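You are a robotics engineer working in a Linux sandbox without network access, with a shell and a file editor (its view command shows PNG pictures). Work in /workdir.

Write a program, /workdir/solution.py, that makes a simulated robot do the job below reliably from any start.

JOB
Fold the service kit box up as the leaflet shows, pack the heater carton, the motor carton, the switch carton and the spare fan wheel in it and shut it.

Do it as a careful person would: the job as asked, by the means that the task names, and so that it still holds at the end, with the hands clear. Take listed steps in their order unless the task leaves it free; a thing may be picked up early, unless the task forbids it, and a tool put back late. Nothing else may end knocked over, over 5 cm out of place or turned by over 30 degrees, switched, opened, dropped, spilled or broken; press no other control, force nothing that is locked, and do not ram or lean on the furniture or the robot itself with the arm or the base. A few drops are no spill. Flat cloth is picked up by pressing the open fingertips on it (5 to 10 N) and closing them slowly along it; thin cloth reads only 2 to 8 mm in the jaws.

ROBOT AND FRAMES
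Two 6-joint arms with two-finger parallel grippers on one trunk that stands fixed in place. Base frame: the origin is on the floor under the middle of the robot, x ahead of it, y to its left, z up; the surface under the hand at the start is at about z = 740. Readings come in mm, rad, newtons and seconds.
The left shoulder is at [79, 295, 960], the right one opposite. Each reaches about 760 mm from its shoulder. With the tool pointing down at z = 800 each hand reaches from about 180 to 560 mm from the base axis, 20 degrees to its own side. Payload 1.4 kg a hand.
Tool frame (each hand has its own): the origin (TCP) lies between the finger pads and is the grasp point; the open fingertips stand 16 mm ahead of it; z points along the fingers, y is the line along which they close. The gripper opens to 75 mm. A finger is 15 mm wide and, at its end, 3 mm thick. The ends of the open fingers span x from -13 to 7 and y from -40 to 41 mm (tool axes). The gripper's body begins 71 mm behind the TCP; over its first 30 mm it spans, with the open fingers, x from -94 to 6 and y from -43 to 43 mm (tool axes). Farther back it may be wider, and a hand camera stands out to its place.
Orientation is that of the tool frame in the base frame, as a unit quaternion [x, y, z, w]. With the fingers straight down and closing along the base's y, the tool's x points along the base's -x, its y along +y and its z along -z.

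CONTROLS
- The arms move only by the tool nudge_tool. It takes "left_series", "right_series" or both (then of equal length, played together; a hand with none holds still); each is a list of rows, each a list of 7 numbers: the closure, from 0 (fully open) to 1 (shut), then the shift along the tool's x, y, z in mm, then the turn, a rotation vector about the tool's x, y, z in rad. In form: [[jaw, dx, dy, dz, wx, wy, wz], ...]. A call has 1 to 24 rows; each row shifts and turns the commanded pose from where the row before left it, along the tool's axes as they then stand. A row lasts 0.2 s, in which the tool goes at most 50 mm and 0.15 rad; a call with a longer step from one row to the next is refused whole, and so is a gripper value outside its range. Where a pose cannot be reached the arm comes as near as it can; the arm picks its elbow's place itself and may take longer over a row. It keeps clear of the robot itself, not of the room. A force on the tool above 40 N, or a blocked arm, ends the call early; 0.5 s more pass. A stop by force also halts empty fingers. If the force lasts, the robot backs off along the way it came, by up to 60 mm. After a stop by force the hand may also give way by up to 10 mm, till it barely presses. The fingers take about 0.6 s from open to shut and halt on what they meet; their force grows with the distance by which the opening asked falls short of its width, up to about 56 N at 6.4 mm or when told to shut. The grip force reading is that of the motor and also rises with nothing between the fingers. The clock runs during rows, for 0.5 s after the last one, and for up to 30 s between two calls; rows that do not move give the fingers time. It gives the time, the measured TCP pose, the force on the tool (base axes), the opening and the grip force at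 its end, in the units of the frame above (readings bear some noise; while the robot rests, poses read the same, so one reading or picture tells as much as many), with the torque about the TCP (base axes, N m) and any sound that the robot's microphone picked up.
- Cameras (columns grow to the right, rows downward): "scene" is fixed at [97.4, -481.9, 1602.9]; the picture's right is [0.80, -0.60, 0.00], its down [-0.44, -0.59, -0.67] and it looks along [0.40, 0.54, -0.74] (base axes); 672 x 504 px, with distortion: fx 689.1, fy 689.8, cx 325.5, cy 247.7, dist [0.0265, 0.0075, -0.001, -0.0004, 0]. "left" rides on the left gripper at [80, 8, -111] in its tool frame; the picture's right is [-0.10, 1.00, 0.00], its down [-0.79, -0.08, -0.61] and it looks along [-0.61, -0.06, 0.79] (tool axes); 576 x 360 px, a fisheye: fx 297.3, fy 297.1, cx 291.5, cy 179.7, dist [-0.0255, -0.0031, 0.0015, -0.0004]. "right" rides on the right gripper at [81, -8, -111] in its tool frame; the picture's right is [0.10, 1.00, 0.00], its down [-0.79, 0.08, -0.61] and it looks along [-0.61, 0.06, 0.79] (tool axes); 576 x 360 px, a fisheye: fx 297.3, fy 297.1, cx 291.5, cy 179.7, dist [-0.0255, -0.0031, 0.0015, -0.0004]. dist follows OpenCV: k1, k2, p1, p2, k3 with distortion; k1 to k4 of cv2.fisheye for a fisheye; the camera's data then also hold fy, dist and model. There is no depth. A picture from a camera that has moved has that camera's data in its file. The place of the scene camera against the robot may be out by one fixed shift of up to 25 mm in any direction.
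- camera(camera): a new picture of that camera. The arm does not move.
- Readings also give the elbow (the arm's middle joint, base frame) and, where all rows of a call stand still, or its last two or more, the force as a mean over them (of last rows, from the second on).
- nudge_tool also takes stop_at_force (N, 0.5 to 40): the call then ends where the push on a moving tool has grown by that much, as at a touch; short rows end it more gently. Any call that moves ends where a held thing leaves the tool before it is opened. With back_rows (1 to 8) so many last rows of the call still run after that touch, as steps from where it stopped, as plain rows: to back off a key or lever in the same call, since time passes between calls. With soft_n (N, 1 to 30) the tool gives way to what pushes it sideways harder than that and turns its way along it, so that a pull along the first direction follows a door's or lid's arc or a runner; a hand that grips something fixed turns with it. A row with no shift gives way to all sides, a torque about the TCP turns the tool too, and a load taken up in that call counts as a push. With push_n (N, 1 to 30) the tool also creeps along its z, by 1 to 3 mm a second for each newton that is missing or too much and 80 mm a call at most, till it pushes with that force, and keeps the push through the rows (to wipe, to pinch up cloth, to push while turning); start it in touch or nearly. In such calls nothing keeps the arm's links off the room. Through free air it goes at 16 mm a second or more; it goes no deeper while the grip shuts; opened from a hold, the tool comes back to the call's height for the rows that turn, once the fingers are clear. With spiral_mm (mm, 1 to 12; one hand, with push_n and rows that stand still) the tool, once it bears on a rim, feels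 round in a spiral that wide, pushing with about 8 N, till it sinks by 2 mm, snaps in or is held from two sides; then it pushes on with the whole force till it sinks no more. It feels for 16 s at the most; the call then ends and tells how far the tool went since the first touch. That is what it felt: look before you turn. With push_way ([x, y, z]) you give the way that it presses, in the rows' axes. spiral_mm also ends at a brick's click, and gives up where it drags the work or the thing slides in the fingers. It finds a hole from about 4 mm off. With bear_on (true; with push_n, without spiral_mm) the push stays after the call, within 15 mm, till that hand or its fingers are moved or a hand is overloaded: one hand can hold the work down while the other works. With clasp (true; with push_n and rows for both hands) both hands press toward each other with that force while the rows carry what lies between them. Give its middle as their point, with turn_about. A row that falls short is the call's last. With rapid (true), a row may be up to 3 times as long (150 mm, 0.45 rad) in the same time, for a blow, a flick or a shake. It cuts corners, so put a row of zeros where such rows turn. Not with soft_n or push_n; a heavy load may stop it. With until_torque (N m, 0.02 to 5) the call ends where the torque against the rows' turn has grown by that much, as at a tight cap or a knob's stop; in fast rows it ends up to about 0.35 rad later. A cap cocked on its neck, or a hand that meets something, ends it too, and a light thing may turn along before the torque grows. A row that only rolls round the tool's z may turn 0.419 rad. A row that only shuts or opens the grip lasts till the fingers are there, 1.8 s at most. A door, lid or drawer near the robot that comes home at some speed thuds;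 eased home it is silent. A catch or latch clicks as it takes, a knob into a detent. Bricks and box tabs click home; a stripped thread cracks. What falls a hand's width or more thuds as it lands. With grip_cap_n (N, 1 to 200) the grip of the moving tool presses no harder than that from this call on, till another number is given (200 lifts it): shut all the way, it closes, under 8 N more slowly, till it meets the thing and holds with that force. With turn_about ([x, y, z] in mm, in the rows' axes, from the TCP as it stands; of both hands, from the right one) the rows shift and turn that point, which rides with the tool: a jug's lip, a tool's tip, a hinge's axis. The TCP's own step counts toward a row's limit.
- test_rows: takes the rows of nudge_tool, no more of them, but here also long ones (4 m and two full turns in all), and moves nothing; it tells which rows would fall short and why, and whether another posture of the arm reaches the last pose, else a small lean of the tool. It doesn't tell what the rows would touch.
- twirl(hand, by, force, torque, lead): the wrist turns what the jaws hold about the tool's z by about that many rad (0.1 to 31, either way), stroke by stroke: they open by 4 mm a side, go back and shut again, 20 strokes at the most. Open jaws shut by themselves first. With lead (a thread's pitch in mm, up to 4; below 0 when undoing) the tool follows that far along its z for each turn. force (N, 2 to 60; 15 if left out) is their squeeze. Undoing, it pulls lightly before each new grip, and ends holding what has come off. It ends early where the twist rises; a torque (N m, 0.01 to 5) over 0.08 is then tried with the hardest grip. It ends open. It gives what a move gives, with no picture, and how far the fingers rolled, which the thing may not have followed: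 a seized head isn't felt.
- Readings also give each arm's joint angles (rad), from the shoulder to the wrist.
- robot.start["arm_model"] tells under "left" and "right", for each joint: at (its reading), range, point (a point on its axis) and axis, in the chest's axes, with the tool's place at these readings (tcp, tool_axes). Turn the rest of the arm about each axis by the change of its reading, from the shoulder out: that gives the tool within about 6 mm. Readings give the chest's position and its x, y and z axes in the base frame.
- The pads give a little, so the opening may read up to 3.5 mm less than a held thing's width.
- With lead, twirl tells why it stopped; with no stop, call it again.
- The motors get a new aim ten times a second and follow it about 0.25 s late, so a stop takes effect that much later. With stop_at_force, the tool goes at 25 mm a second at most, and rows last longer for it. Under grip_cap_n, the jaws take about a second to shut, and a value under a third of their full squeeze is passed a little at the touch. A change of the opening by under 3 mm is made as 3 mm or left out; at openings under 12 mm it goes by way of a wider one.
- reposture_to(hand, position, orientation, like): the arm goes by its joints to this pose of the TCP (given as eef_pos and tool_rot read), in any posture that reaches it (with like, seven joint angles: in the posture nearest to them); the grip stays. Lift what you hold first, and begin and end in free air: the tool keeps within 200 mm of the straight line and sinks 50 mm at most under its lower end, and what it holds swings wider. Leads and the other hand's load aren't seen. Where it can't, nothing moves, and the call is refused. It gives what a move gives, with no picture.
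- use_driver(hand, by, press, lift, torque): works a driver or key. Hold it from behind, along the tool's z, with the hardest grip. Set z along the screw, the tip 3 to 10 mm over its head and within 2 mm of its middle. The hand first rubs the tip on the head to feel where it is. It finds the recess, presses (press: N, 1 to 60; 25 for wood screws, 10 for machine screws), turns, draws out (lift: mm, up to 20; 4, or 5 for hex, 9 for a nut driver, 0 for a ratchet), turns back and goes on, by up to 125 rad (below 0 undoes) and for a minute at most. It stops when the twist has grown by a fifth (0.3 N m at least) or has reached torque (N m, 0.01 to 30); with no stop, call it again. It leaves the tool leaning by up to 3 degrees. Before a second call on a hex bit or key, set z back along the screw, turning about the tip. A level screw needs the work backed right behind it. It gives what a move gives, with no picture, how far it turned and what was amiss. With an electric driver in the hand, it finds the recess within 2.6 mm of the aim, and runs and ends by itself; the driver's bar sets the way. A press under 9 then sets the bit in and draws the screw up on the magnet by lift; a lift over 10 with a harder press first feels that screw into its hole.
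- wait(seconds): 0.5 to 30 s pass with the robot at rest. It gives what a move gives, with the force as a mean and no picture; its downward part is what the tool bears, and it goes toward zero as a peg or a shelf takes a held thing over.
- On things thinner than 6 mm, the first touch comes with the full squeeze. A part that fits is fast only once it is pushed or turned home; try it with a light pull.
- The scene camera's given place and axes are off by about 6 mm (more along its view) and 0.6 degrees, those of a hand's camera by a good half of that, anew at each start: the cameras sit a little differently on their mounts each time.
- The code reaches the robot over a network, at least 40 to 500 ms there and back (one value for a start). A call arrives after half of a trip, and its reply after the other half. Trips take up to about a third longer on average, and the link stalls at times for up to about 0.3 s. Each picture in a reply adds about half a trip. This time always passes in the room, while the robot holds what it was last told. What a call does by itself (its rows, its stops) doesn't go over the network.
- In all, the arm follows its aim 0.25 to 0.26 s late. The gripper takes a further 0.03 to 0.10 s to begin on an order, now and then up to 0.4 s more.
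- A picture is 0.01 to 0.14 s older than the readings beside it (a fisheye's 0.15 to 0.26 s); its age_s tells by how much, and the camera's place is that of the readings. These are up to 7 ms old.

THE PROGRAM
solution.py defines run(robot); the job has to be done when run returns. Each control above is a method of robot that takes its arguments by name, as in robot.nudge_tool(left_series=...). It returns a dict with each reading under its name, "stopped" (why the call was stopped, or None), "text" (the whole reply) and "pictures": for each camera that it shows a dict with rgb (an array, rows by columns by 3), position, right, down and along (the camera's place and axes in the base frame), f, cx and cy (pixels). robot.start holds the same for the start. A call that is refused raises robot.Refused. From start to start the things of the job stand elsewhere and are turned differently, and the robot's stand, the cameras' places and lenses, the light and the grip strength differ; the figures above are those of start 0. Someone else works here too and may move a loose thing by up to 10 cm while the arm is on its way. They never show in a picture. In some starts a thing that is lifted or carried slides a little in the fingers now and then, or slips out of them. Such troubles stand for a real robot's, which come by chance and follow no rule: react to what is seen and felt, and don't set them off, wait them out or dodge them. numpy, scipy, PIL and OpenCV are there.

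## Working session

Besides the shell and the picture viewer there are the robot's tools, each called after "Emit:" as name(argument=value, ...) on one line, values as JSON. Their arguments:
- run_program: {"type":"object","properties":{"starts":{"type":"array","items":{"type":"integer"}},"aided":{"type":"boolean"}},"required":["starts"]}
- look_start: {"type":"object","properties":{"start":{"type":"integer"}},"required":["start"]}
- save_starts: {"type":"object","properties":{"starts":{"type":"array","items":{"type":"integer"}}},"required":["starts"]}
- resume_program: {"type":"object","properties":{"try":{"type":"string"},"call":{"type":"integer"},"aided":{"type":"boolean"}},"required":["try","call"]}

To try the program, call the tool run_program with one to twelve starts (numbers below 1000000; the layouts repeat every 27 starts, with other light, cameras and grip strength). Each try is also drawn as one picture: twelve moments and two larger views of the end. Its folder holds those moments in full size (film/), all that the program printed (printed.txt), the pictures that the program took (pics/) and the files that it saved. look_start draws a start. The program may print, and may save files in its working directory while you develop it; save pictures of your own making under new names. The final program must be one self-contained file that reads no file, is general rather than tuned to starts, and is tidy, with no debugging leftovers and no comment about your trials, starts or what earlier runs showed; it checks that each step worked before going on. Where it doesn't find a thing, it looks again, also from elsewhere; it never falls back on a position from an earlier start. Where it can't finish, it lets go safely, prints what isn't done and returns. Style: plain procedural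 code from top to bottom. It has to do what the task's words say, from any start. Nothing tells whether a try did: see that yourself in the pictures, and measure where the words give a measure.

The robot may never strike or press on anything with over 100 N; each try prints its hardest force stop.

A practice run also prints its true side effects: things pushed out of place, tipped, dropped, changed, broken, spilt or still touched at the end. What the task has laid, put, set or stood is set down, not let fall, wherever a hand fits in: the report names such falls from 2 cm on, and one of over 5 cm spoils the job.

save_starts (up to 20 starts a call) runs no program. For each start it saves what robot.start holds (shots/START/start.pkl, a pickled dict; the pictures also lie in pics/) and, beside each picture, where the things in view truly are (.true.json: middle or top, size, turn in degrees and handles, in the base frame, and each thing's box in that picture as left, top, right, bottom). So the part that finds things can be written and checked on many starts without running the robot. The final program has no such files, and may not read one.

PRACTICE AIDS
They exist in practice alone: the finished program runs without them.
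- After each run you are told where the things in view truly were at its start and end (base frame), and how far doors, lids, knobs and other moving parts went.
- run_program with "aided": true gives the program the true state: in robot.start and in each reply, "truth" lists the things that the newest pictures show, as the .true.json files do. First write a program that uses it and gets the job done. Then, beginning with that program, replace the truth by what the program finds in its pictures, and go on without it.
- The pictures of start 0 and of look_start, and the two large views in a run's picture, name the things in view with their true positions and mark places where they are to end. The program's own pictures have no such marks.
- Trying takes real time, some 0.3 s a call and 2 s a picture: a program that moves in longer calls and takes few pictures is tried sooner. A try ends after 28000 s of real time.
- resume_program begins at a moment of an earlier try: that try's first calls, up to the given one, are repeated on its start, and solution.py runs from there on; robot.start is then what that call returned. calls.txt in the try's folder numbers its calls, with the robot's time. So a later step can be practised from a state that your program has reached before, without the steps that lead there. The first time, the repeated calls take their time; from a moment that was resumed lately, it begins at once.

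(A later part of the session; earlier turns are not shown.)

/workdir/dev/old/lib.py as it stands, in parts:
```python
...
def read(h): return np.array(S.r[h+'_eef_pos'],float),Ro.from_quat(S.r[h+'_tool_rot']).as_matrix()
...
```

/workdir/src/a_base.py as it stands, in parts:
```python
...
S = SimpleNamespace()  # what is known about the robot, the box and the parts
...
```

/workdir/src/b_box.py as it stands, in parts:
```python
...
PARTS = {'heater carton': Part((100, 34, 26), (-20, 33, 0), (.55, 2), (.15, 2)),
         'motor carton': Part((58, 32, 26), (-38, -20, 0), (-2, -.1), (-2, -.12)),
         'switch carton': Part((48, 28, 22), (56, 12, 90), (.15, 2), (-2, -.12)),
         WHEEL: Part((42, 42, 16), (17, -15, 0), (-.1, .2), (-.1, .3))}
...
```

```bash
cd /workdir; cat dev/h.py; cat dev/mk.sh; cat dev/t_pack.py
```

```text
# ================================================================ development harness
import pickle, sys, time
H = SimpleNamespace(n=0, truth={}, off=np.zeros(2), shown={}, bx='', data=[], views=[], step=0)
def log(*a): print(*a, file=H.log); H.log.flush()
def I(v): return ','.join(str(int(round(x))) for x in v)
def tname(n):
    e = {'near': 'right' if S.mirror > 0 else 'left', 'far': 'left' if S.mirror > 0 else 'right'}
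    w = n.split()
    if w[0] in e: return e[w[0]] + ' ' + ' '.join(w[1:]).replace('wing', 'lid wing')
    return {'front': 'front wall', 'top': 'wall top', 'inner': 'inner wall', 'back': 'back wall', 'lid': 'lid', 'flap': 'lid flap', 'floor': '?'}[n]
def sn(n): return ''.join(w[0] for w in n.split()).upper() if ' ' in n else n
def tangles(): return {n: H.truth[tname(n)]['now'] for n in PANELS if tname(n) in H.truth}
def tpose():
    b = H.truth.get('service kit box')
    return b and np.array([*(b['centre'][:2] + H.off), wrap(b['yaw'] + 90)])
def tpart(n):
    t = H.truth.get(n)
    return t and np.array([*(t['centre'][:2] + H.off), t['foot_top_z'][0], t['yaw']])
def keep(r):
    if r.get('truth') is not None:
        H.fresh = {t['name'].replace('service kit box ', ''): t for t in r['truth']}; H.truth.update(H.fresh)
def where():
    f = sys._getframe(2); out = []
    while f:
        n = f.f_code.co_name
        if n not in ('move', 'go', 'follow', 'trace', 'creep', '<genexpr>', 'set_jaws', 'call', '<lambda>', 'insist', 'fold_to', 'run', '<module>', 'h_call', 'h_see_box', 'h_see_part') and f.f_code.co_filename == __file__: out.append(f'{n}:{f.f_lineno}' if not out else n)
        f = f.f_back
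    return '<'.join(out[:2])
_call = call
def h_call(control, **kw):
    r = _call(control, **kw); H.n += 1; keep(r)
    if control == 'test_rows':
        if 'fall short' in r['text']: log('   no:', r['text'][:110].replace('\n', ' '))
    elif control != 'camera':
        hs = ''
        for h in HANDS:
            if h + '_series' in kw:
                a = actual(h); ax = box_frame()[1]
                hs += f" {h[0]}:{I(to_box(a).p)} e{I((a.p - S.aim[h].p) @ ax)} F{I(r[h + '_force'] @ ax)} o{opening(h):.0f} g{r[h + '_finger_force']:.0f}"
        ex = [l for l in r['text'].split('\n') if not l.startswith(('time_s', 'left_', 'right_', 'chest', 'left joints allow', 'right joints allow', 'stopped in row', 'stops so far'))]
        ch = ''
        if H.aided:
            T = tangles(); ch = ' '.join(f'{sn(n)}={v:.0f}' for n, v in T.items() if abs(v - H.shown.get(n, 0)) > 1.5); H.shown.update({n: v for n, v in T.items() if abs(v - H.shown.get(n, 0)) > 1.5})
        log(f"#{H.n} {where()}{hs} | {ch}" + (f" STOP {r['stopped'][:150]}" if r['stopped'] else '') + ''.join(' >> ' + l[:150] for l in ex))
        if FILM and any(w in where() for w in FILM): r2 = _call('camera', camera='scene'); H.n += 1; keep(r2)
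    else: H.views.append((H.n, r['pictures'][kw['camera']]))
    return r
call = h_call
def pack_views(views): return [(v.hand, v.q, v.n, v.lens, v.jpg) for v in views]
_snap = snap
def snap(hand):
    v = _snap(hand); v.n = H.n; v.jpg = cv2.imencode('.png', H.views.pop()[1]['rgb'])[1]; return v
def record(kind, views, **more):
    H.data.append(dict(kind=kind, n=H.n, where=where(), views=pack_views(views), state={k: ({h: tuple(m) for h, m in S.mount.items()} if k == 'mount' else pickle.loads(pickle.dumps(getattr(S, k, None)))) for k in ('pose', 'angles', 'mirror', 'errors', 'mount', 'parts', 'carried')},
                       tpose=tpose() if H.aided else None, tangles=tangles() if H.aided else None, tparts={n: tpart(n) for n in PARTS} if H.aided else None, **more))
    with open('data.pkl', 'ab') as f: pickle.dump(H.data.pop(), f)
_see_box = see_box
def h_see_box(views, unsure=()):
    record('box', views, unsure=list(unsure)); old = dict(S.angles); t0 = time.process_time()
    if SEE or not H.aided: _see_box(views, unsure)
    msg = ''
    if H.aided:
        T = tangles(); tp = tpose()
        if SEE:
            d = np.r_[S.pose[:2] - tp[:2], wrap(S.pose[2] - tp[2])]; bad = ' '.join(f'{sn(n)}={S.angles[n]:.0f}/{v:.0f}' for n, v in T.items() if abs(S.angles[n] - v) > 5)
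            msg = f' err {np.round(d, 1).tolist()} {bad}' + (' BAD' if abs(d).max() > 4 or any(abs(S.angles[n] - v) > 10 for n, v in T.items()) else '')
        if SEE < 2: S.pose = tp; S.angles.update(T)
    log(f"   SEE#{H.n} {where()} {I(S.pose)}", ' '.join(f'{sn(n)}={v:.0f}' for n, v in S.angles.items() if abs(v - old[n]) > 3 or n in unsure and len(unsure) < 6) + msg)
see_box = h_see_box
_see_part = see_part
def h_see_part(name, views):
    record('part', views, name=name); ok = None; msg = ''
    if SEE or not H.aided: ok = _see_part(name, views)
    if H.aided and tpart(name) is not None:
        t = tpart(name)
        if ok and SEE: msg = f'err {np.round(np.r_[S.parts[name][:3] - t[:3], wrap(S.parts[name][3] - t[3], 180)], 1).tolist()}'
        elif SEE: msg = 'BAD'
        if SEE < 2: S.parts[name] = t; ok = True
    log('   PART', name, ok and I(S.parts[name]), ok and I(to_box(Aim(S.parts[name][:3], np.eye(3))).p), msg)
    return ok
see_part = h_see_part
_calibrate = calibrate
def calibrate():
    log('   blank', I(S.pose)); _calibrate()
    if H.aided: H.off = np.zeros(2); H.off = (S.pose - tpose())[:2]
    log('   CAL', np.round(S.pose, 1), 'off', np.round(H.off, 1), H.aided and tpose()[2], *[f'{I(np.degrees(S.errors[h][:6]) * 10)}/{I(S.errors[h][6:])}' for h in HANDS])
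_fit_blank = fit_blank
def fit_blank(view, poses):
    record('blank', [view], poses=poses); f = _fit_blank(view, poses); log('   fit', view.hand, round(f[0]), I(f[2])); return f
_choose, _with_hold = choose, with_hold
def describe(o): return f'{o.hand} {o.score:.2f} ' + ' '.join(str(x) for x in (o.shape if isinstance(o.shape, tuple) else ()) if not isinstance(x, (np.ndarray, tuple))) + f' z{I(100 * to_box(o.aims[1]).R[:, 2])} x{I(100 * to_box(o.aims[1]).R[:, 0])}'
def choose(options, skip=0):
    o = _choose(options, skip); log('   OPT', where(), describe(o), len(options)); return o
def with_hold(options, spots, skip=0):
    o = _with_hold(options, spots, skip); log('   OPT', where(), describe(o), len(options), 'hold', I(to_box(S.aim[other(o.hand)]).p[:2])); return o
_insist = insist
def insist(task, done, act, tries=4, anyway=False):
    def logged(k):
        dump(f'c{H.n}'); log(f'=== {task} try {k} (call {H.n}, step {H.step})')
        try: act(k)
        except Trouble as t:
            log('   TROUBLE', t)
            if HALT: raise RuntimeError('halt')
            raise
    _insist(task, done, logged, tries, anyway)
def dump(name):
    d = {k: v for k, v in vars(S).items() if k not in ('robot', 'reply', 'first_views')}
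    d = {k: ({h: tuple(a) for h, a in v.items()} if k in ('aim', 'mount') else v) for k, v in d.items()}
    pickle.dump((d, H.n, H.off, H.step, H.truth, pack_views(getattr(S, 'first_views', []))), open(f'state_{name}.pkl', 'wb'))
def unpack_view(hand, q, n, lens, png):
    v = as_view(hand, q, dict(zip(('f', 'fy', 'cx', 'cy', 'dist'), lens), rgb=cv2.imdecode(png, 1))); v.n, v.jpg = n, png; return v
_print = print
def run(robot):
    H.log = open('log.txt', 'w'); H.aided = robot.start.get('truth') is not None; keep(robot.start)
    if STATE:
        import base64
        d, H.n, H.off, H.step, H.truth, fv = pickle.loads(base64.b64decode(STATE)); vars(S).update(d); S.robot, S.reply = robot, robot.start
        S.aim = {h: Aim(*a) for h, a in S.aim.items()}; S.mount = {h: Aim(*a) for h, a in S.mount.items()}; S.first_views = [unpack_view(*v) for v in fv]
    else: begin(robot)
    try:
        if 'experiment' in globals(): return experiment()
        for H.step in range(H.step, min(UNTIL, len(STEPS))):
            dump(f'c{H.n}'); log(f'##### step {H.step} {STEPS[H.step][0]} (call {H.n}) t={S.reply["time_s"]:.0f}')
            STEPS[H.step][1]()
        H.step += 1; dump(f'c{H.n}'); log('##### END', H.n, f't={S.reply["time_s"]:.0f}')
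        if UNTIL > 10: call('wait', seconds=20); review(['back', 'lid'])
    except (Trouble, GiveUp, RuntimeError) as e: log('##### FAILED', repr(e)); call('camera', camera='scene')
    except Exception:
        import traceback; log(traceback.format_exc()[-1200:])
#!/bin/bash
# mk.sh "SEE=0;UNTIL=99;HALT=0;FILM=()" [RUN call] [exp.py]
cd /workdir; cat src/[a-g]_*.py > solution.py; [ "$1" = final ] && exit
echo "SEE=0;UNTIL=99;HALT=0;FILM=();STATE=None;$1" >> solution.py
if [ -n "$2" ]; then python3 - $2 $3 >> solution.py <<'P'
import sys,glob,base64
d=glob.glob(f'runs/{int(sys.argv[1]):03d}_*')[0]; print('STATE=',repr(base64.b64encode(open(f'{d}/state_c{sys.argv[2]}.pkl','rb').read()).decode()))
P
fi
cat dev/h.py $4 >> solution.py; python3 -c "import solution"
exec(open('/workdir/dev/off.py').read())
for k in range(27):
    layout(k); flat=S.pose.copy(); P=dict(S.parts)
    need=[n[:2] for n in PARTS if gap_to_blank(part_points(n,S.parts[n]))<=40]
    S.pose=work_pose(SHUTTING); S.angles.update({n:89 for n in PANELS},back=4,lid=0,flap=60); S.angles.update(dict.fromkeys(WINGS,99)); out=[]
    for name in PARTS:
        x,y,h=PARTS[name].place; step=30 if 'fan' in name else 180
        goals=[(np.r_[in_box([x,y,CARD],np.eye(3)).p,S.pose[2]-90+h+m],0) for m in range(0,360,step)]
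        o=carry_options(name,goals,True); s=f'{name[:2]}({I(S.parts[name][[0,1,3]])})'
        if name[:2] in need: s='['+s+']'
        elif o: s=name[:2]+f' {o[0].score:.2f}'
        else:
            ok=ranked((hand,[clear_of(grip_aim(S.parts[name],g,w+30),40,35),grip_aim(S.parts[name],g,w+30)],p,None) for hand in HANDS for g,w,p in grips(name)) if 0 else [freedom(hand,grip_aim(S.parts[name],g,w+30)) for hand in HANDS for g,w,p in grips(name)]
            s+=f' NONE take {max(ok):.2f}'
        out.append(s)
    print(k,*out,sep=' | ')
```

```bash
cd /workdir; cat src/a_base.py src/b_box.py src/c_motion.py
```

```text
"""Fold the service kit box, pack the four parts into it and shut it.

Lengths are in mm, forces in N and angles in degrees (joint angles in rad). The hand cameras do all the seeing.
The box frame has its origin under the middle of the floor panel, y toward the lid, z up and x toward the robot;
where the lid points to the robot's left it is a mirrored frame, so that one set of moves serves both ways round.
"""
import itertools
from collections import namedtuple
from types import SimpleNamespace

import cv2
import numpy as np
from scipy.ndimage import gaussian_filter, map_coordinates
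from scipy.optimize import least_squares
from scipy.spatial.distance import cdist
from scipy.spatial.transform import Rotation

HANDS = ('left', 'right')
SIDE = {'left': 1, 'right': -1}
EX, EY, UP = np.eye(3)
TABLE = 740.
S = SimpleNamespace()  # what is known about the robot, the box and the parts


class Trouble(Exception):
    """A step went wrong and may be tried again."""


class GiveUp(Exception):
    """A step cannot be finished."""


# ---------------------------------------------------------------- geometry

def unit(v):
    return np.asarray(v, float) / np.linalg.norm(v)


def cross(a, b):
    return np.array([a[1] * b[2] - a[2] * b[1], a[2] * b[0] - a[0] * b[2], a[0] * b[1] - a[1] * b[0]])


def rotation(vector):
    return cv2.Rodrigues(np.asarray(vector, float))[0]


def turn(axis, degrees):
    return rotation(np.radians(degrees) * axis)


def turn_vector(R):
    return Rotation.from_matrix(R).as_rotvec()


def frame(z, x):
    z = unit(z)
    x = unit(x - z * (x @ z))
    return np.array([x, cross(z, x), z]).T


def sin(degrees):
    return np.sin(np.radians(degrees))


def cos(degrees):
    return np.cos(np.radians(degrees))


def wrap(degrees, period=360):
    return (degrees + period / 2) % period - period / 2


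def outside(points, outline):
    """Distance of plane points from a convex, counter-clockwise outline; 0 within it."""
    edges = np.roll(outline, -1, 0) - outline
    offsets = points[:, None] - outline
    along = np.clip((offsets * edges).sum(2) / (edges * edges).sum(1), 0, 1)
    beyond = (offsets[..., 0] * edges[:, 1] > offsets[..., 1] * edges[:, 0]).any(1)
    return beyond * np.linalg.norm(offsets - along[..., None] * edges, axis=2).min(1)


# ---------------------------------------------------------------- the arms

LOW = np.array([-2.58, -1.536, 0.035, -1.536, -1.536, -2.059])
HIGH = np.array([2.58, 2.059, 3.054, 1.536, 1.536, 2.059])
STIFFNESS = np.array([80., 80, 80, 10, 10, 10])  # N m per rad
UPPER_ARM, FOREARM, WRIST, ELBOW_OFFSET = 264., 252.3, 74., 0.2402
TIP = 16.  # poses are those of the point between the fingertips, this far ahead of the TCP
WRIST_TO_TIP = np.array([44.4, 0, 182.2])


def shoulder(hand):
    return np.array([60., 300. * SIDE[hand], 960.])


def inverse(hand, p, R):
    """Joint angles for a pose, and how much farther the arm could stretch."""
    wrist = p - R @ WRIST_TO_TIP - shoulder(hand)
    yaw = np.arctan2(wrist[1], wrist[0])
    out = np.array([np.cos(yaw), np.sin(yaw), 0])
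    across, z = cross(UP, out), R[:, 2]
    pitch = np.arctan2(z @ out, z[2]) % (2 * np.pi)
    link = np.sin(pitch) * out + np.cos(pitch) * UP
    x = cross(across, link)
    span = wrist - WRIST * link - 20 * out
    length = np.linalg.norm(span)
    bend = np.arccos(np.clip((length ** 2 - UPPER_ARM ** 2 - FOREARM ** 2) / (2 * UPPER_ARM * FOREARM), -1, 1))
    lift = np.arctan2(span @ out, span[2]) - np.arctan2(FOREARM * np.sin(bend), UPPER_ARM + FOREARM * np.cos(bend))
    elbow = bend + ELBOW_OFFSET
    roll = np.arctan2(R[:, 0] @ cross(z, x), R[:, 0] @ x)
    q = np.array([-yaw, lift, elbow, pitch - lift - elbow, np.arcsin(np.clip(z @ across, -1, 1)), -roll])
    return q, UPPER_ARM + FOREARM - length


def forward(hand, q):
    """Pose of the fingertips, and the axis and place of each joint."""
    out = np.array([np.cos(q[0]), -np.sin(q[0]), 0])
    across = cross(UP, out)
    links = [np.sin(a) * out + np.cos(a) * UP for a in (q[1], q[1] + q[2] - ELBOW_OFFSET, q[1] + q[2] + q[3])]
    places = np.cumsum([shoulder(hand), 20 * out, UPPER_ARM * links[0], FOREARM * links[1], WRIST * links[2], 0 * UP], 0)
    swivel = cross(across, links[2])
    z = links[2] * np.cos(q[4]) + across * np.sin(q[4])
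    x = swivel * np.cos(q[5]) - cross(z, swivel) * np.sin(q[5])
    R = np.array([x, cross(z, x), z]).T
    return places[5] + R @ WRIST_TO_TIP, R, np.array([-UP, across, across, across, -swivel, -z]), places


def finger_points(step):
    """Surface of one finger in tool axes, with its pad at y = 0 and its back toward +y."""
    depths = [0, 8, 16, 26, 36, 46, 56, 66, 80]
    points = []
    for depth in np.arange(0, 80.1, step):
        thickness = np.interp(depth, depths, [2.8, 4.2, 5.6, 7.5, 11.5, 16, 20, 24, 24])
        edge = -np.interp(depth, depths, [5, 13, 19, 25, 31, 38, 45, 54, 70])
        points += [(5, thickness, -depth), (edge / 2, thickness, -depth), (edge, .7 * thickness, -depth)]
    return np.array(points)


def hand_model():
    """Points on the hand; the fourth column is the share of the opening by which a point moves."""
    finger = finger_points(10)
    points = [(x, side * y * back, z, side / 2) for x, y, z in finger for side in (1, -1) for back in (0, 1)]
    points += [(x, y, z, 0) for x in np.linspace(-94, 6, 6) for y in np.linspace(-46, 46, 6) for z in (-87, -117)]
    points += [(36 * cos(a) - 44, 36 * sin(a), -z, 0) for z in (136, 161, 186, 211) for a in range(0, 360, 36)]
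    points += [(x, 0, -141, 0) for x in (10, 30, 50)]
    points += [(x, y, z, 0) for x in (68, 88, 108) for y in (-26, 0, 26) for z in (-157, -137, -117)]
    return np.array(points)


HAND = hand_model()
SHUT_FINGERS = np.vstack([finger_points(2)[:99] * [1, side, 1] for side in (1, -1)])
# Balls round the forearm (0), the two wrist links (1, 2) and the hand (3): link, centre, radius.
BALLS = np.array([
    (0, 0, 0, -200, 30), (0, 0, 0, -144, 30), (0, 0, 0, -80, 26), (1, 0, 0, -67, 49), (1, -75, -8, -16, 26),
    (1, -85, -13, 19, 13), (1, -85, 19, -15, 15), (1, -81, 13, 14, 17), (1, -50, 0, -2, 32), (2, -2, 0, 4, 36),
    (2, 0, 0, 60, 22), (3, -95, -52, -79, 12), (3, -95, 54, -82, 12), (3, -50, -50, -81, 9), (3, -50, 57, -71, 11),
    (3, -7, -64, -81, 7), (3, -3, 65, -81, 7), (3, -50, 0, -54, 12), (3, -8, 0, -26, 12), (3, 4, 0, -8, 15),
    (3, 93, 0, -143, 10), (3, 87, 0, -120, 7), (3, 35, 0, -133, 9)])


def hand_points(p, R, width):
    return p + (HAND[:, :3] + np.outer(HAND[:, 3], width * EY)) @ R.T


def arm_balls(hand, p, R):
    _, _, axes, places = forward(hand, inverse(hand, p, R)[0])
    across, swivel = axes[1], -axes[4]
    links = [frame(places[3] - places[2], cross(across, places[3] - places[2])),
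             frame(places[4] - places[3], swivel), frame(R[:, 2], swivel), R]
    link = BALLS[:, 0]
    centres = np.array([places[3], places[4], places[4], p])[link]
    return np.c_[centres + np.einsum('kij,kj->ki', np.array(links)[link], BALLS[:, 1:4]), BALLS[:, 4]]


def apart(balls, others):
    return (cdist(balls[:, :3], others[:, :3]) - balls[:, 3, None] - others[:, 3]).min()


# ---------------------------------------------------------------- the box and the parts

Panel = namedtuple('Panel', 'parent hinge out length outline')
CARD = 3.
ENDS = {'near': 1, 'far': -1}


def blank_model():
    """The panels as they lie in the flat blank; each one folds up about its hinge."""
    panels = {}

    def add(name, parent, hinge, out, corners):
        outline = cv2.convexHull(np.float32(corners))[:, 0].astype(float)
        length = ((outline - hinge) @ out[:2]).max()
        panels[name] = Panel(parent, np.array([*hinge, CARD / 2]), out, length, outline)

    for name, parent, start, end, widths in (
            ('floor', None, -69, 69, (86.5, 86.5)), ('front', 'floor', -69, -118, (87.5, 87.5)),
            ('top', 'front', -118, -125, (82.5, 82.5)), ('inner', 'top', -125, -170, (82, 80)),
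            ('back', 'floor', 69, 118, (85.5, 85.5)), ('lid', 'back', 118, 246, (82, 82)),
            ('flap', 'lid', 246, 286, (77, 65.5))):
        corners = [(sign * x, y) for x, y in zip(widths, (start, end)) for sign in (1, -1)]
        add(name, parent, (0, start), EY * np.sign(end - start), corners)
    for end, sign in ENDS.items():
        for name, parent, hinge, out, corners in (
                ('side', 'floor', (86.5, 0), EX, [(86.5, -65.5), (135, -65.5), (135, 65.5), (86.5, 65.5)]),
                ('front ear', end + ' side', (106.5, -65.5), -EY,
                 [(89, -124), (123, -124), (133.5, -103), (133.5, -65.5), (89, -65.5)]),
                ('back ear', end + ' side', (106.5, 65.5), EY,
                 [(89, 65.5), (133.5, 65.5), (133.5, 101), (123, 122), (89, 122)]),
                ('wing', 'lid', (82, 196), EX,
                 [(82, 124), (91, 127), (101, 135), (112, 150), (122, 169), (122, 224), (82, 239)])):
            add(f'{end} {name}', parent, np.multiply(hinge, (sign, 1)), out * (sign, 1, 1),
                np.multiply(corners, (sign, 1)))
    return panels


PANELS = blank_model()
SIDES, FRONT_EARS, BACK_EARS, WINGS = ([f'{end} {name}' for end in ENDS]
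                                       for name in ('side', 'front ear', 'back ear', 'wing'))
# In the order of packing: size, place in the box (x, y, turn), and ranges of log(red/green) and log(green/blue).
Part = namedtuple('Part', 'size place warm yellow')
WHEEL = 'spare fan wheel'
PARTS = {'heater carton': Part((100, 34, 26), (-20, 33, 0), (.55, 2), (.15, 2)),
         'motor carton': Part((58, 32, 26), (-38, -20, 0), (-2, -.1), (-2, -.12)),
         'switch carton': Part((48, 28, 22), (56, 12, 90), (.15, 2), (-2, -.12)),
         WHEEL: Part((42, 42, 16), (17, -15, 0), (-.1, .2), (-.1, .3))}


def hinge_axis(name):
    return cross(PANELS[name].out, UP)


def folded(angles):
    """Rotation and shift that take each panel from the flat blank to its place at these hinge angles."""
    places = {'floor': (np.eye(3), np.zeros(3))}
    for name, panel in PANELS.items():
        if panel.parent:
            axes, shift = places[panel.parent]
            R = turn(hinge_axis(name), angles[name])
            places[name] = axes @ R, shift + axes @ (panel.hinge - R @ panel.hinge)
    return places


def bent(changes):
    return {**S.angles, **changes}


def box_frame(pose=None):
    """Origin and axes of the box frame; a pose is x, y and the heading of the lid."""
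    x, y, heading = S.pose if pose is None else pose
    return np.array([x, y, TABLE]), turn(UP, heading - 90) * (S.mirror, 1, 1)


def card_gap(points, ignore=()):
    origin, axes = box_frame()
    points = (points - origin) @ axes
    gap = 40.
    for name, (R, shift) in folded(S.angles).items():
        near = (points - shift) @ R - UP * CARD / 2
        near = near[abs(near[:, 2]) < gap]
        if name not in ignore and len(near):
            gap = min(gap, np.hypot(outside(near[:, :2], PANELS[name].outline), near[:, 2]).min() - CARD / 2)
    return gap


def part_points(name, pose):
    """Points all over a part; its pose is x, y, the height of its foot and its heading."""
    grid = [np.linspace(-size / 2, size / 2, size // 15 + 2) for size in S.sizes[name]]
    return (np.array(list(itertools.product(*grid))) + UP * grid[2][-1]) @ turn(UP, pose[3]).T + pose[:3]


def part_gap(points, ignore=()):
    gap = 40.
    for name, pose in S.parts.items():
        if name not in ignore:
            half = np.array(S.sizes[name]) / 2
            beyond = abs((points - pose[:3]) @ turn(UP, pose[3]) - UP * half[2]) - half
            gap = min(gap, np.linalg.norm(np.maximum(beyond, 0), axis=1).min())
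    return gap


# ---------------------------------------------------------------- moving

# A pose of the fingertips with an opening (None keeps it) and a force that the hand is to exert at a point.
Aim = namedtuple('Aim', 'p R width force at', defaults=(None, None, None))
Option = namedtuple('Option', 'score hand aims shape')


def other(hand):
    return HANDS[hand == 'left']


def call(control, **arguments):
    try:
        reply = getattr(S.robot, control)(**arguments)
    except S.robot.Refused as refusal:
        raise Trouble(f'{control} was refused: {refusal}')
    if control not in ('camera', 'test_rows'):
        S.reply = reply
        S.clicked |= 'click' in reply['text']
    return reply


def reading(hand):
    R = Rotation.from_quat(S.reply[hand + '_tool_rot']).as_matrix()
    return S.reply[hand + '_eef_pos'] + TIP * R[:, 2], R


def opening(hand):
    return S.reply[hand + '_opening']


def corrected(hand, q, errors=None):
    """Where the hand truly is at these joint readings, given the errors of the joints and of the shoulder's place."""
    errors = S.errors[hand] if errors is None else errors
    p, R = forward(hand, q + errors[:6])[:2]
    return Aim(p + errors[6:], R)


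def actual(hand):
    return corrected(hand, inverse(hand, *reading(hand))[0])


def joints(hand, aim):
    return inverse(hand, aim.p - S.errors[hand][6:], aim.R)[0] - S.errors[hand][:6]


def command(hand, aim):
    """The pose to ask for: the soft joints have to be led beyond the aim to exert its force."""
    q = joints(hand, aim)
    if aim.force is not None:
        axes, places = forward(hand, q + S.errors[hand][:6])[2:]
        lever = (aim.p if aim.at is None else aim.at) - S.errors[hand][6:] - places
        q = q + np.cross(axes, lever / 1000) @ aim.force / STIFFNESS
    return forward(hand, q)[:2]


def in_box(p, R, width=None, force=None, at=None, pose=None):
    origin, axes = box_frame(pose)
    return Aim(origin + axes @ p, axes @ R * (1, S.mirror, 1), width,
               None if force is None else axes @ force, None if at is None else origin + axes @ at)


def to_box(aim):
    origin, axes = box_frame()
    return Aim((aim.p - origin) @ axes, axes.T @ aim.R * (1, S.mirror, 1), aim.width,
               None if aim.force is None else aim.force @ axes)


def clear_of(aim, up=0, back=0, width=None):
    """An aim without its force, raised and drawn back along the fingers."""
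    return Aim(aim.p + UP * up - back * aim.R[:, 2], aim.R, aim.width if width is None else width)


def row(start, end, jaw):
    (p, R), (p_end, R_end) = start, end
    shift = p_end - TIP * R_end[:, 2] - p + TIP * R[:, 2]
    return [float(value) for value in (jaw, *(shift @ R), *turn_vector(R.T @ R_end))]


def move(paths, step=25, spin=.12, again=2, **options):
    """Lead the hands together through their aims, by at most `step` mm and `spin` rad a row."""
    poses = {hand: [S.sent[hand]] for hand in paths}
    jaws = {hand: [S.jaws[hand]] for hand in paths}
    for index in range(max(map(len, paths.values()))):
        legs, count = {}, 1
        for hand, aims in paths.items():
            S.aim[hand] = aim = aims[min(index, len(aims) - 1)]
            (p, R), (p_end, R_end), jaw = poses[hand][-1], command(hand, aim), jaws[hand][-1]
            jaw_end = jaw if aim.width is None else np.clip(1 - aim.width / 75, 0, 1)
            legs[hand] = p, R, jaw, p_end - p, turn_vector(R.T @ R_end), jaw_end - jaw
            count = max(count, np.linalg.norm(p_end - p) / step, np.linalg.norm(legs[hand][4]) / spin)
        for share in np.linspace(0, 1, int(np.ceil(count)) + 1)[1:]:
            for hand, (p, R, jaw, shift, twist, closing) in legs.items():
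                poses[hand].append((p + shift * share, R @ rotation(twist * share)))
                jaws[hand].append(np.clip(jaw + closing * share, 0, 1))
    rows = {hand: list(map(row, poses[hand], poses[hand][1:], jaws[hand][1:])) for hand in paths}
    for first in range(0, max(map(len, rows.values())), 24):
        reply = call('nudge_tool', **{hand + '_series': rows[hand][first:first + 24] for hand in paths}, **options)
        for hand in paths:
            S.sent[hand], S.jaws[hand] = poses[hand][:first + 25][-1], jaws[hand][:first + 25][-1]
        if reply['stopped'] or 'out of reach' in reply['text']:
            S.sent.update({hand: reading(hand) for hand in (HANDS if reply['stopped'] else paths)})
            if again and not S.carried and 'left the tool' in (reply['stopped'] or ''):
                return move({hand: [S.aim[hand]] * 2 for hand in HANDS}, step, spin, again - 1, **options)
            raise Trouble(reply['stopped'] or 'a pose was out of reach')


def go(hand, aims, **options):
    move({hand: aims}, **options)


def follow(hand, aims, lead=0, gain=.8, **options):
    """Go through the aims with a lead that makes up for the arm's lag; gives the lead for what follows."""
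    go(hand, [aim._replace(p=aim.p + lead) for aim in aims], **options)
    lead = lead + gain * (aims[-1].p - actual(hand).p)
    return lead * min(1, 35 / np.linalg.norm(lead))


def trace(hand, aims, lead=0, **options):
    for aim in aims:
        lead = follow(hand, [aim], lead, **options)
    return lead


def set_jaws(hand, width, rows=3, **options):
    go(hand, [S.aim[hand]._replace(width=width)] * rows, **options)


def freedom(hand, aim):
    """How freely the arm takes an aim, in rad or in units of 100 mm; below zero it cannot."""
    sent = command(hand, aim)
    margins = [(hand_points(aim.p, aim.R, aim.width or 0)[HAND[:, 2] < -61, 2].min() - TABLE) / 100,
               inverse(hand, aim.p - S.errors[hand][6:], aim.R)[1] / 100]
    if aim.force is not None:
        margins += [1.25 - np.linalg.norm(sent[0] - aim.p) / 100,
                    3 * (.36 - np.linalg.norm(turn_vector(sent[1] @ aim.R.T)))]
    for p, R in [sent] + [aim[:2]] * (aim.force is not None):
        q, stretch = inverse(hand, p, R)
        points = hand_points(p, R, 40)
        trunk = np.interp(points[:, 2], [850, 930], [178, 150]) - 25 * (HAND[:, 0] > 55)
        margins += [(q - LOW).min(), (HIGH - q).min(), stretch / 100, (points[:, 0] - trunk).min() / 150,
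                    (forward(hand, q)[3][3:, 0].min() - 165) / 200]
    return min(margins)


def ranked(candidates, ignore=(), depth=0, gap=None):
    """Options, best first, from (hand, aims, penalty, shape). The hand has to clear the parts, and with `gap`
    also the card from `depth` behind the fingertips on, but for what `ignore` names."""
    options = []
    for hand, aims, penalty, shape in candidates:
        least = .3
        for aim in aims:
            least = min(least, freedom(hand, aim)) if least > 0 else least
        if least > 0:
            options.append(Option(least - penalty, hand, aims, shape))

    def fits(option):
        points = np.array([hand_points(aim.p, aim.R, aim.width or 0) for aim in option.aims])
        return part_gap(points.reshape(-1, 3), ignore) > 3 and (
            gap is None or card_gap(points[:, HAND[:, 2] <= -depth].reshape(-1, 3), ignore) > gap)

    return list(itertools.islice(filter(fits, sorted(options, key=lambda option: -option.score)), 250))


def passable(*options):
    """Ask the robot whether it can play these options one after the other."""
    rows, last = {hand: [] for hand in HANDS}, dict(S.sent)
    for _, hand, aims, _ in options:
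        start, end = joints(hand, S.aim[hand]), joints(hand, aims[0])
        for aim in [corrected(hand, start + (end - start) * share) for share in (.33, .66)] + list(aims):
            rows[hand].append(row(last[hand], command(hand, aim), .5))
            rows[other(hand)].append([.5] + [0.] * 6)
            last[hand] = command(hand, aim)
    return 'fall short' not in call('test_rows', **{hand + '_series': rows[hand] for hand in HANDS})['text']


def choose(options, skip=0):
    """The best option that the robot can play; `skip` passes over those that have been tried."""
    playable = list(itertools.islice(filter(passable, options[:20]), skip + 1))
    if not playable:
        raise Trouble('no arm gets there')
    return playable[-1]


def room(hand, aim):
    """Clearance of a hand, and of what it carries, from the card, the parts, the table and the other arm."""
    points = hand_points(aim.p, aim.R, aim.width)
    if S.carried and S.carried[0] == hand:
        points = np.vstack([points, aim.p + S.carried[1] @ aim.R.T])
    arms = apart(arm_balls(hand, aim.p, aim.R), arm_balls(other(hand), *actual(other(hand))[:2]))
    return min(card_gap(points), part_gap(points), points[:, 2].min() - TABLE, arms - 10,
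               20 + 200 * freedom(hand, aim))


def travel(hand, aim, step=40):
    """Swing through free air to an aim, by a higher way if the direct one is not clear."""
    def raised(pose, height):
        return np.clip(joints(hand, clear_of(pose, height)), LOW + .1, HIGH - .1)

    start = S.aim[hand]
    width = 75 * (1 - S.jaws[hand]) if aim.width is None else aim.width
    routes = [[]] + [[raised(start, height), raised(aim, height)] for height in (40, 90, 150)]
    routes += [[raised(start, height), joints(hand, home(hand)), raised(aim, height)] for height in (60, 130)]
    wanted = min(22, room(hand, clear_of(start, width=width)), room(hand, clear_of(aim, width=width))) - 3
    paths = []
    for route in routes:
        route = [joints(hand, start)] + route + [joints(hand, aim)]
        path = [corrected(hand, q)._replace(width=width) for a, b in zip(route, route[1:])
                for q in np.linspace(a, b, int(abs(b - a).max() / .1) + 2)[1:]]
        paths.append((min(room(hand, pose) for pose in path), path))
        if paths[-1][0] >= wanted:
            break
    go(hand, max(paths, key=lambda entry: entry[0])[1], step=step, spin=.145)


def home(hand):
    """Beside the box and well above it, with the camera on it."""
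    return Aim(np.array([330., 280 * SIDE[hand], 945]), turn(EX, -35 * SIDE[hand]) @ frame(-UP, -EX), 75)


def settle(hand):
    """Name the commanded pose outright, as the relative steps add up small errors."""
    p, R = S.sent[hand]
    call('reposture_to', hand=hand, position=(p - TIP * R[:, 2]).tolist(),
         orientation=Rotation.from_matrix(R).as_quat().tolist())


def go_home(hand):
    if np.linalg.norm(S.aim[hand].p - home(hand).p) > 1:
        travel(hand, home(hand)._replace(width=None))
        set_jaws(hand, 75, grip_cap_n=200)
        settle(hand)


def pointing(hand, p, lean, side=0, roll=0):
    """Fingers down at p, leaning away from the shoulder and to the side, and rolled."""
    out = unit((p - shoulder(hand)) * (1, 1, 0))
    return frame(out * np.tan(np.radians(lean)) + cross(UP, out) * np.tan(np.radians(side)) - UP, turn(UP, roll) @ -out)
```

```bash
cd /workdir; sed -n '/^def colour_patches/,$p' src/d_vision.py; cat dev/off.py; cat dev/ed.py
```

```text
def colour_patches(name, view):
    """Outlines of the patches that have a part's colour, in pixels, and where along them table or card lies beyond.
    The wheel's white ring is sought at several levels of brightness."""
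    part, ground, blue = PARTS[name], view.card + view.table > .5, view.image[..., 2]
    mask = ((part.warm[0] < view.warm) & (view.warm < part.warm[1]) & (part.yellow[0] < view.yellow)
            & (view.yellow < part.yellow[1]) & (view.image.max(2) > 22))
    usual = np.median(blue[ground]) if ground.any() else 255
    open_air = cv2.dilate(cv2.erode(np.uint8(ground), np.ones((3, 3))), np.ones((11, 11)))
    for level in (1.2, 1.55, 1.9, 2.3) if name == WHEEL else (0,):
        patches = cv2.morphologyEx(np.uint8(mask & (blue > level * usual)), cv2.MORPH_CLOSE, np.ones((3, 3)))
        for contour in cv2.findContours(patches, cv2.RETR_EXTERNAL, cv2.CHAIN_APPROX_NONE)[0]:
            pixels = contour[::1 + len(contour) // 150, 0]
            free = open_air[pixels[:, 1], pixels[:, 0]] & ((pixels > 0) & (pixels < np.array(blue.shape[::-1]) - 1)).all(1)
            if free.sum() > 24 and cv2.contourArea(cv2.convexHull(contour)) > 80:
                yield pixels.astype(float), free > 0


def silhouette(name, size, pose, eye):
    """The outline of a carton, or of the wheel's top, cast from the eye onto the level of its foot."""
    corners = ([(cos(a) / 2, sin(a) / 2, 1) for a in range(0, 360, 15)] if name == WHEEL else
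               list(itertools.product((-.5, .5), (-.5, .5), (0, 1))))
    flat = onto_table(eye, np.multiply(corners, size) @ turn(UP, pose[3]).T + pose[:3], pose[2])
    return flat[cv2.convexHull(np.float32(flat), returnPoints=False)[:, 0]]


def fit_part(name, size, view, pixels, free, foot):
    """The pose of a part that accounts best for a patch, and the share of its outline that the patch bears out."""
    eye, points = camera_of(view).p, seen_at(view, pixels, foot)
    grain = max(np.linalg.norm(seen_at(view, pixels + way, foot) - points, axis=1).mean() for way in np.eye(2))
    tolerance = 1 + grain

    def beyond(x):
        outline = silhouette(name, size, np.insert(x, 2, foot), eye)
        edges = np.roll(outline, -1, 0) - outline
        normals = edges[:, ::-1] * (1, -1) / np.linalg.norm(edges, axis=1)[:, None]
        gaps = ((points[:, None] - outline) * normals).sum(2).max(1) + grain / 2
        return np.where(free, gaps, np.maximum(gaps, 0))

    def merit(x):
        outline, gaps = silhouette(name, size, np.insert(x, 2, foot), eye), beyond(x)
        rim = np.vstack([np.linspace(a, b, int(np.linalg.norm(b - a) / 3) + 1, endpoint=False)
                         for a, b in zip(outline, np.roll(outline, -1, 0))])
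        borne = cdist(rim, points[free & (abs(gaps) < tolerance)]).min(1, initial=99) < 2 + tolerance
        return borne.mean() - 2 * (gaps > 2 * tolerance).mean() - grain / 12

    def fitted(x, tolerances):
        for step in tolerances:
            x = solve(beyond, x, x, np.array([20., 20, 20]), 1, step, 2)
        return x

    middle, _, heading = cv2.minAreaRect(np.float32(seen_at(view, pixels, foot + size[2] * (1 if name == WHEEL else .5))))
    starts = [np.r_[middle + shift * size[0] * turn(UP, angle)[:2, 0], angle] for shift in (0, -.25, .25)
              for angle in ([0] if name == WHEEL else heading + np.arange(0, 180, 45))]
    x = fitted(max((fitted(start, (10, 4)) for start in starts), key=merit), (tolerance, tolerance / 2))
    return merit(x), np.insert(x, 2, foot)


def sight_part(name, views, foot=None):
    """The best sighting of a part in these pictures: merit, pose and size, as a carton may lie on its side."""
    length, width, height = PARTS[name].size
    sightings = [(0, None, None)]
    for view in views:
        for pixels, free in colour_patches(name, view):
            points = seen_at(view, pixels, (foot or TABLE) + height)
            middle, extent = points.mean(0), np.ptp(points, axis=0).max()
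            if 150 < middle[0] < 900 and abs(middle[1]) < 700 and .5 * width < extent < length + 70:
                level = foot or TABLE + CARD * (card_gap(np.array([[*middle, TABLE + CARD]])) < 1)
                for size, doubt in [((length, width, height), 0), ((length, height, width), .15)][:1 + (name != WHEEL)]:
                    merit, pose = fit_part(name, size, view, pixels, free, level)
                    sightings.append((merit - doubt, pose, size))
    return max(sightings, key=lambda sighting: sighting[0])


def see_part(name, views):
    """Note where a part lies, or forget it if the pictures do not show it. Less is needed to see it in its old place."""
    merit, pose, size = sight_part(name, views)
    before = S.parts.pop(name, None)
    if merit > .4 or merit > .15 and before is not None and np.linalg.norm((pose - before)[:2]) < 25:
        if before is not None:
            pose[3] = before[3] + wrap(pose[3] - before[3], 180) * (name != WHEEL)
        S.parts[name], S.sizes[name] = pose, size
    return name in S.parts


def table_is_free(points):
    """Whether the first pictures show bare table, or the blank on it, at and round these points."""
    ring = [(22 * cos(a), 22 * sin(a), 0) for a in range(0, 360, 45)]
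    points = (points[points[:, 2] < TABLE + 1, None] + ring).reshape(-1, 3)
    return np.max([sample(view.table + view.card, project(view, camera_of(view), points))
                   for view in S.first_views], 0).min() > .5


def scan_table(shift=0):
    """Pictures of the whole table within reach."""
    views = []
    for hand in HANDS:
        go_home(other(hand))
        for x, lean in ((290, 0), (400, 27)):
            travel(hand, Aim(np.array([x + abs(shift) / 3, (230 + shift) * SIDE[hand], 975]),
                             turn(EY, -lean) @ frame(-UP, -EX), 75))
            views.append(snap(hand))
    go_home(HANDS[1])
    return views


def find_part(name):
    for shift in (0, 150, -130):
        if name in S.parts or see_part(name, scan_table(shift)):
            return
    raise Trouble(f'the {name} is nowhere to be seen')


# ---------------------------------------------------------------- the first look round

def fit_blank(view, poses):
    """The camera's pose and that of the flat blank as one picture shows them, and how well it bears them out."""
    fits = []
    for pose in poses:
        pose = search_poses([view], pose, (45, 45, 9), (5, 5, 3))[0]
        cameras, pose, _ = refine([view], [camera_of(view)], pose, S.angles, (20, 12, 6, 3, 2), EVERYTHING, 20)
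        found, missed = agreement([view], cameras, pose, S.angles, EVERYTHING)
        fits.append((found - missed, cameras[0], pose))
    return max(fits, key=lambda fit: fit[0])


def find_blank():
    for shift in (0, -130, 150):
        views, fits = scan_table(shift), []
        for view in views:
            poses = search_poses([view], (460, 0, 0), (200, 340, 175), (20, 20, 10))
            turned = next(pose for pose in poses if abs(wrap(pose[2] - poses[0][2])) > 100)
            fits.append(fit_blank(view, [poses[0], turned]))
        merit, _, pose = max(fits, key=lambda fit: fit[0])
        if merit > 50:
            return pose, views
    raise GiveUp('the blank is nowhere to be seen')


def calibrate():
    """Find the errors of the arms' readings by looking at the resting blank from several postures."""
    middle, sightings = in_box([0, 55, 0], np.eye(3)).p, []
    for hand in HANDS:
        views = []
        for lean, side, roll, height in ((10, 0, 0, 150), (30, 25, -60, 100), (5, -25, 60, 100), (35, -10, 20, 75)):
            p = middle + [0, 50 * SIDE[hand], height]
            R = pointing(hand, p, lean, side * SIDE[hand], roll * SIDE[hand])
            toward = unit((shoulder(hand) - p) * (1, 1, 0))
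            travel(hand, max((Aim(p + toward * back, R, 75) for back in range(0, 200, 10)),
                             key=lambda aim: min(.15, freedom(hand, aim))))
            views.append(snap(hand))
        go_home(hand)
        views.append(snap(hand))
        S.mount[hand] = mount = fit_mount(views)
        for view in views:
            merit, camera, pose = fit_blank(view, [S.pose])
            origin, axes = box_frame(pose)
            R = camera.R @ mount.R.T
            if merit > 30:
                sightings.append((hand, view.q, (camera.p - R @ mount.p - origin) @ axes, axes.T @ R))
    if min(sum(sighting[0] == hand for sighting in sightings) for hand in HANDS) < 3:
        raise Trouble('the blank was not seen well enough')

    def residuals(x):
        (origin, axes), errors = box_frame(x[:3]), dict(zip(HANDS, x[3:].reshape(2, 9)))
        parts = [x[3:] / np.tile([.02, .02, .02, .05, .05, .05, 12, 12, 5], 2)]
        for hand, q, p, R in sightings:
            tool = corrected(hand, q, errors[hand])
            parts += [origin + axes @ p - tool.p, turn_vector(axes @ R @ tool.R.T) / .005]
        for hand in HANDS:
            p, R = np.array([300, 330 * SIDE[hand], 914]), frame(-UP, -EX)
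            parts.append((corrected(hand, inverse(hand, p, R)[0], errors[hand]).p - p) / 5)
        return np.concatenate(parts)

    start = least_squares(residuals, np.r_[S.pose, np.zeros(18)], x_scale='jac').x
    fit = least_squares(residuals, start, x_scale='jac', loss='soft_l1', f_scale=2)
    if np.percentile(abs(fit.fun), 85) > 3.5:
        raise Trouble('the sightings of the blank disagree')
    S.pose, S.errors = fit.x[:3], dict(zip(HANDS, fit.x[3:].reshape(2, 9)))
    for hand in HANDS:
        S.aim[hand] = corrected(hand, inverse(hand, *S.sent[hand])[0])._replace(width=75)
    S.calibrated = True


def survey():
    def locate(_):
        S.pose, S.first_views = find_blank()
        calibrate()

    S.calibrated = False
    insist('measure the blank', lambda: S.calibrated, locate, 3)
    S.mirror = -1 if sin(S.pose[2]) > 0 else 1
    S.lid_hand = 'right' if S.mirror > 0 else 'left'
    S.work_x = 402.
    for name in PARTS:
        see_part(name, S.first_views)
    review()


import pickle,glob,sys,json,time
exec(''.join(open(f).read() for f in sorted(glob.glob('/workdir/src/[a-g]_*.py'))))
S.errors={h:np.zeros(9) for h in HANDS}; S.angles=dict.fromkeys(PANELS,0.); S.parts={}; S.sizes={n:p.size for n,p in PARTS.items()}; S.mirror=1; S.carried=None; S.work_x=402.; S.lid_hand='right'; S.aim={h:home(h) for h in HANDS}; S.jaws=dict.fromkeys(HANDS,0.)
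def I(v): return ','.join(str(int(round(x))) for x in v)
def things(k):
    T={}
    for c in ('scene','left','right'):
        t=json.load(open(f'/workdir/shots/{k}/pics/000_{c}.true.json')); T.update({x['name']:x for x in (t.get('things',t) if isinstance(t,dict) else t)})
    return T
def layout(k):
    T=things(k); b=T['service kit box']; S.pose=np.array([*b['centre'][:2],wrap(b['yaw']+90)]); S.mirror=-1 if sin(S.pose[2])>0 else 1; S.lid_hand='right' if S.mirror>0 else 'left'
    S.parts={n:np.array([*T[n]['centre'][:2],TABLE,T[n]['yaw']]) for n in PARTS}; S.angles=dict.fromkeys(PANELS,0.)
def unpack_view(hand,q,n,lens,png):
    v=as_view(hand,q,dict(zip(('f','fy','cx','cy','dist'),lens),rgb=cv2.imdecode(png,1))); v.n=n; return v
def records(run,kind=None):
    with open(glob.glob(f'/workdir/runs/{run:03d}_*/data.pkl')[0],'rb') as f:
        class U(pickle.Unpickler):
            def find_class(s,m,n): return Aim if n=='Aim' else super().find_class(m,n)
        while f.peek(1):
            r=U(f).load()
            if kind in (None,r['kind']): yield r
def restore(r): vars(S).update(pickle.loads(pickle.dumps(r['state']))); S.mount={h:Aim(*m) for h,m in S.mount.items()}; return [unpack_view(*v) for v in r['views']]
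import glob
def sub(old,new,count=1):
    hits=[f for f in glob.glob('/workdir/src/*.py') if old in open(f).read()]
    assert len(hits)==1 and (count==0 or open(hits[0]).read().count(old)==count),(hits,old[:80])
    s=open(hits[0]).read().replace(old,new); open(hits[0],'w').write(s)
def redef(name,new):
    import re
    for f in glob.glob('/workdir/src/*.py'):
        s=open(f).read(); m=re.search(rf'^def {name}\(.*?\n(?=\n\n\S|\Z|\n\n\Z)',s,re.S|re.M)
        if m: open(f,'w').write(s[:m.start()]+(new.strip('\n')+'\n' if new else '')+s[m.end()+(0 if new else 2):]); return
    assert 0,name
```

```bash
cd /workdir; python3 - <<'E'
s=open('dev/h.py').read()
s=s.replace("S.robot, S.reply = robot, robot.start\n        S.aim","S.robot, S.reply = robot, robot.start; S.sizes = d.get('sizes') or {n: p.size for n, p in PARTS.items()}\n        S.aim")
open('dev/h.py','w').write(s)
E
dev/mk.sh "SEE=1;HALT=0;UNTIL=99;FILM=()" 95 694; ls runs/095_start5 | head -50; python3 dev/t_pack.py
```

```text
calls.txt
data.pkl
film
film.png
log.txt
pics
printed.txt
solution.py
state_c144.pkl
state_c169.pkl
state_c192.pkl
state_c215.pkl
state_c239.pkl
state_c263.pkl
state_c287.pkl
state_c311.pkl
state_c330.pkl
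state_c349.pkl
state_c389.pkl
state_c404.pkl
state_c426.pkl
state_c448.pkl
state_c462.pkl
state_c482.pkl
state_c539.pkl
state_c571.pkl
state_c603.pkl
state_c626.pkl
state_c650.pkl
state_c673.pkl
state_c694.pkl
0 | he 0.20 | mo(699,87,119) NONE take -0.23 | sw(654,-62,-114) NONE take -0.05 | sp 0.25
1 | he 0.25 | mo 0.20 | sw 0.22 | [sp(454,-291,149)]
2 | he(696,70,-30) NONE take -0.04 | [mo(268,73,128)] | [sw(260,-146,-55)] | sp 0.25
3 | he 0.25 | [mo(389,259,144)] | sw 0.27 | sp 0.25
4 | he 0.25 | mo(687,346,70) NONE take 0.17 | [sw(424,-135,-19)] | sp 0.06
5 | [he(442,275,2)] | mo 0.02 | sw 0.27 | [sp(513,-282,-163)]
6 | he 0.25 | mo 0.30 | sw 0.04 | [sp(625,-237,-135)]
7 | he 0.25 | mo(761,452,-88) NONE take -0.24 | [sw(412,-212,-134)] | [sp(377,-316,142)]
8 | he -0.07 | [mo(645,148,-15)] | sw 0.27 | [sp(346,-251,64)]
9 | [he(422,252,-146)] | mo(713,84,162) NONE take -0.13 | sw 0.27 | [sp(401,-283,-90)]
10 | [he(425,335,-28)] | mo 0.02 | [sw(271,-198,157)] | [sp(480,-258,-17)]
11 | he 0.25 | mo 0.28 | [sw(343,-269,163)] | [sp(380,-144,146)]
12 | he -0.00 | mo(633,182,-94) NONE take 0.31 | sw 0.27 | sp 0.30
13 | he 0.25 | mo 0.03 | [sw(313,-214,-41)] | [sp(586,-106,8)]
14 | he 0.25 | mo 0.25 | [sw(300,-122,-45)] | [sp(638,-204,2)]
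15 | he 0.00 | mo 0.30 | sw 0.06 | sp 0.25
16 | he 0.20 | [mo(462,330,46)] | sw 0.27 | sp 0.25
17 | he 0.20 | [mo(478,480,19)] | [sw(533,-162,16)] | [sp(307,-187,47)]
18 | he 0.22 | mo 0.20 | [sw(408,-160,-38)] | [sp(532,-163,121)]
19 | [he(357,214,-95)] | [mo(585,-88,95)] | sw(570,-512,172) NONE take 0.56 | sp 0.25
20 | he 0.25 | mo 0.20 | [sw(294,-43,53)] | [sp(549,-240,71)]
21 | he 0.25 | mo 0.05 | [sw(602,-188,72)] | sp -0.01
22 | [he(449,270,-89)] | mo(654,211,-115) NONE take 0.17 | [sw(509,-365,104)] | sp 0.20
23 | [he(471,377,165)] | mo 0.04 | [sw(407,-181,-27)] | sp 0.30
24 | [he(287,259,127)] | mo 0.30 | sw 0.06 | sp 0.25
25 | he 0.25 | mo 0.20 | sw 0.06 | [sp(324,-224,-99)]
26 | [he(345,362,-177)] | mo(616,331,-78) NONE take 0.57 | [sw(382,-192,-148)] | [sp(296,-179,173)]
```

Emit:
resume_program(try="095_start5", call=694, aided=true)

```text
start 5: the program ran to its end; ended at 1647 s after 156 calls; force stops 0; side effects: none; picture: runs/096_start5/film.png
truly, at the start (base frame, mm): service kit box middle [423.0, 6.0, 741.0], turned 172.0 degrees; heater carton middle [442.0, 275.0, 753.0], turned 2.0 degrees; service kit box inside top [422.0, 4.0, 743.0], turned 172.0 degrees; motor carton middle [692.0, 149.0, 753.0], turned -20.0 degrees; switch carton middle [465.0, -357.0, 751.0], turned -180.0 degrees; spare fan wheel middle [513.0, -282.0, 748.0], turned -163.0 degrees; service kit box right side middle [312.0, 20.0, 741.0], turned to 0.0 degrees (shut 90.0, open 0.0); service kit box right front ear middle [325.0, 114.0, 741.0], turned to -0.0 degrees (shut 90.0, open 0.0); service kit box right lid wing middle [299.0, -165.0, 741.0], turned to 0.0 degrees (shut 90.0, open 0.0); service kit box right back ear middle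 [300.0, -72.0, 741.0], turned to 0.0 degrees (shut 90.0, open 0.0); service kit box lid middle [399.0, -175.0, 741.0], turned to -0.0 degrees (shut 90.0, open 0.0); service kit box back wall middle [410.0, -87.0, 741.0], turned to -0.0 degrees (shut 90.0, open 0.0); service kit box front wall middle [435.0, 99.0, 741.0], turned to -0.0 degrees (shut 90.0, open 0.0); service kit box wall top middle [439.0, 126.0, 741.0], turned to -0.0 degrees (shut 90.0, open 0.0); service kit box lid flap middle [388.0, -258.0, 741.0], turned to 0.0 degrees (shut 90.0, open 0.0); service kit box inner wall middle [442.0, 153.0, 741.0], turned to -0.0 degrees (shut 90.0, open 0.0)
truly, at the end (base frame, mm): service kit box middle [406.0, 60.0, 741.0], turned -177.0 degrees; service kit box wall top middle [403.0, 126.0, 791.0], turned to 85.6 degrees (shut 90.0, open 0.0); service kit box front wall middle [403.0, 129.0, 766.0], turned to 89.4 degrees (shut 90.0, open 0.0); service kit box inner wall middle [403.0, 122.0, 767.0], turned to 93.6 degrees (shut 90.0, open 0.0); service kit box lid middle [407.0, 53.0, 787.0], turned to 95.3 degrees (shut 90.0, open 0.0); service kit box right side middle [320.0, 55.0, 766.0], turned to 89.8 degrees (shut 90.0, open 0.0); service kit box right lid wing middle [328.0, 51.0, 769.0], turned to 99.8 degrees (shut 90.0, open 0.0); service kit box left side middle [493.0, 65.0, 766.0], turned to 89.8 degrees (shut 90.0, open 0.0); service kit box back wall middle [410.0, -10.0, 766.0], turned to 87.7 degrees (shut 90.0, open 0.0); leaflet middle [740.0, -209.0, 873.0], turned -82.0 degrees
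truly, parts that move: service kit box right side turns from 90 (shut) to 0 (open) degrees: 0 at the start, 0 to 127.8 on the way, 89.8 at the end; service kit box right front ear turns from 90 (shut) to 0 (open) degrees: -0 at the start, -0.9 to 152.9 on the way, 89.6 at the end; service kit box right lid wing turns from 90 (shut) to 0 (open) degrees: 0 at the start, 0 to 172 on the way, 99.8 at the end; service kit box right back ear turns from 90 (shut) to 0 (open) degrees: 0 at the start, -0.8 to 172 on the way, 89.6 at the end; service kit box lid turns from 90 (shut) to 0 (open) degrees: -0 at the start, -1.8 to 95.3 on the way, 95.3 at the end; service kit box back wall turns from 90 (shut) to 0 (open) degrees: -0 at the start, -3.5 to 90.7 on the way, 87.7 at the end; service kit box front wall turns from 90 (shut) to 0 (open) degrees: -0 at the start, -0 to 91 on the way, 89.4 at the end; service kit box wall top turns from 90 (shut) to 0 (open) degrees: -0 at the start, -0.2 to 90 on the way, 85.6 at the end
Could not shut the lid this time: no arm gets there
```

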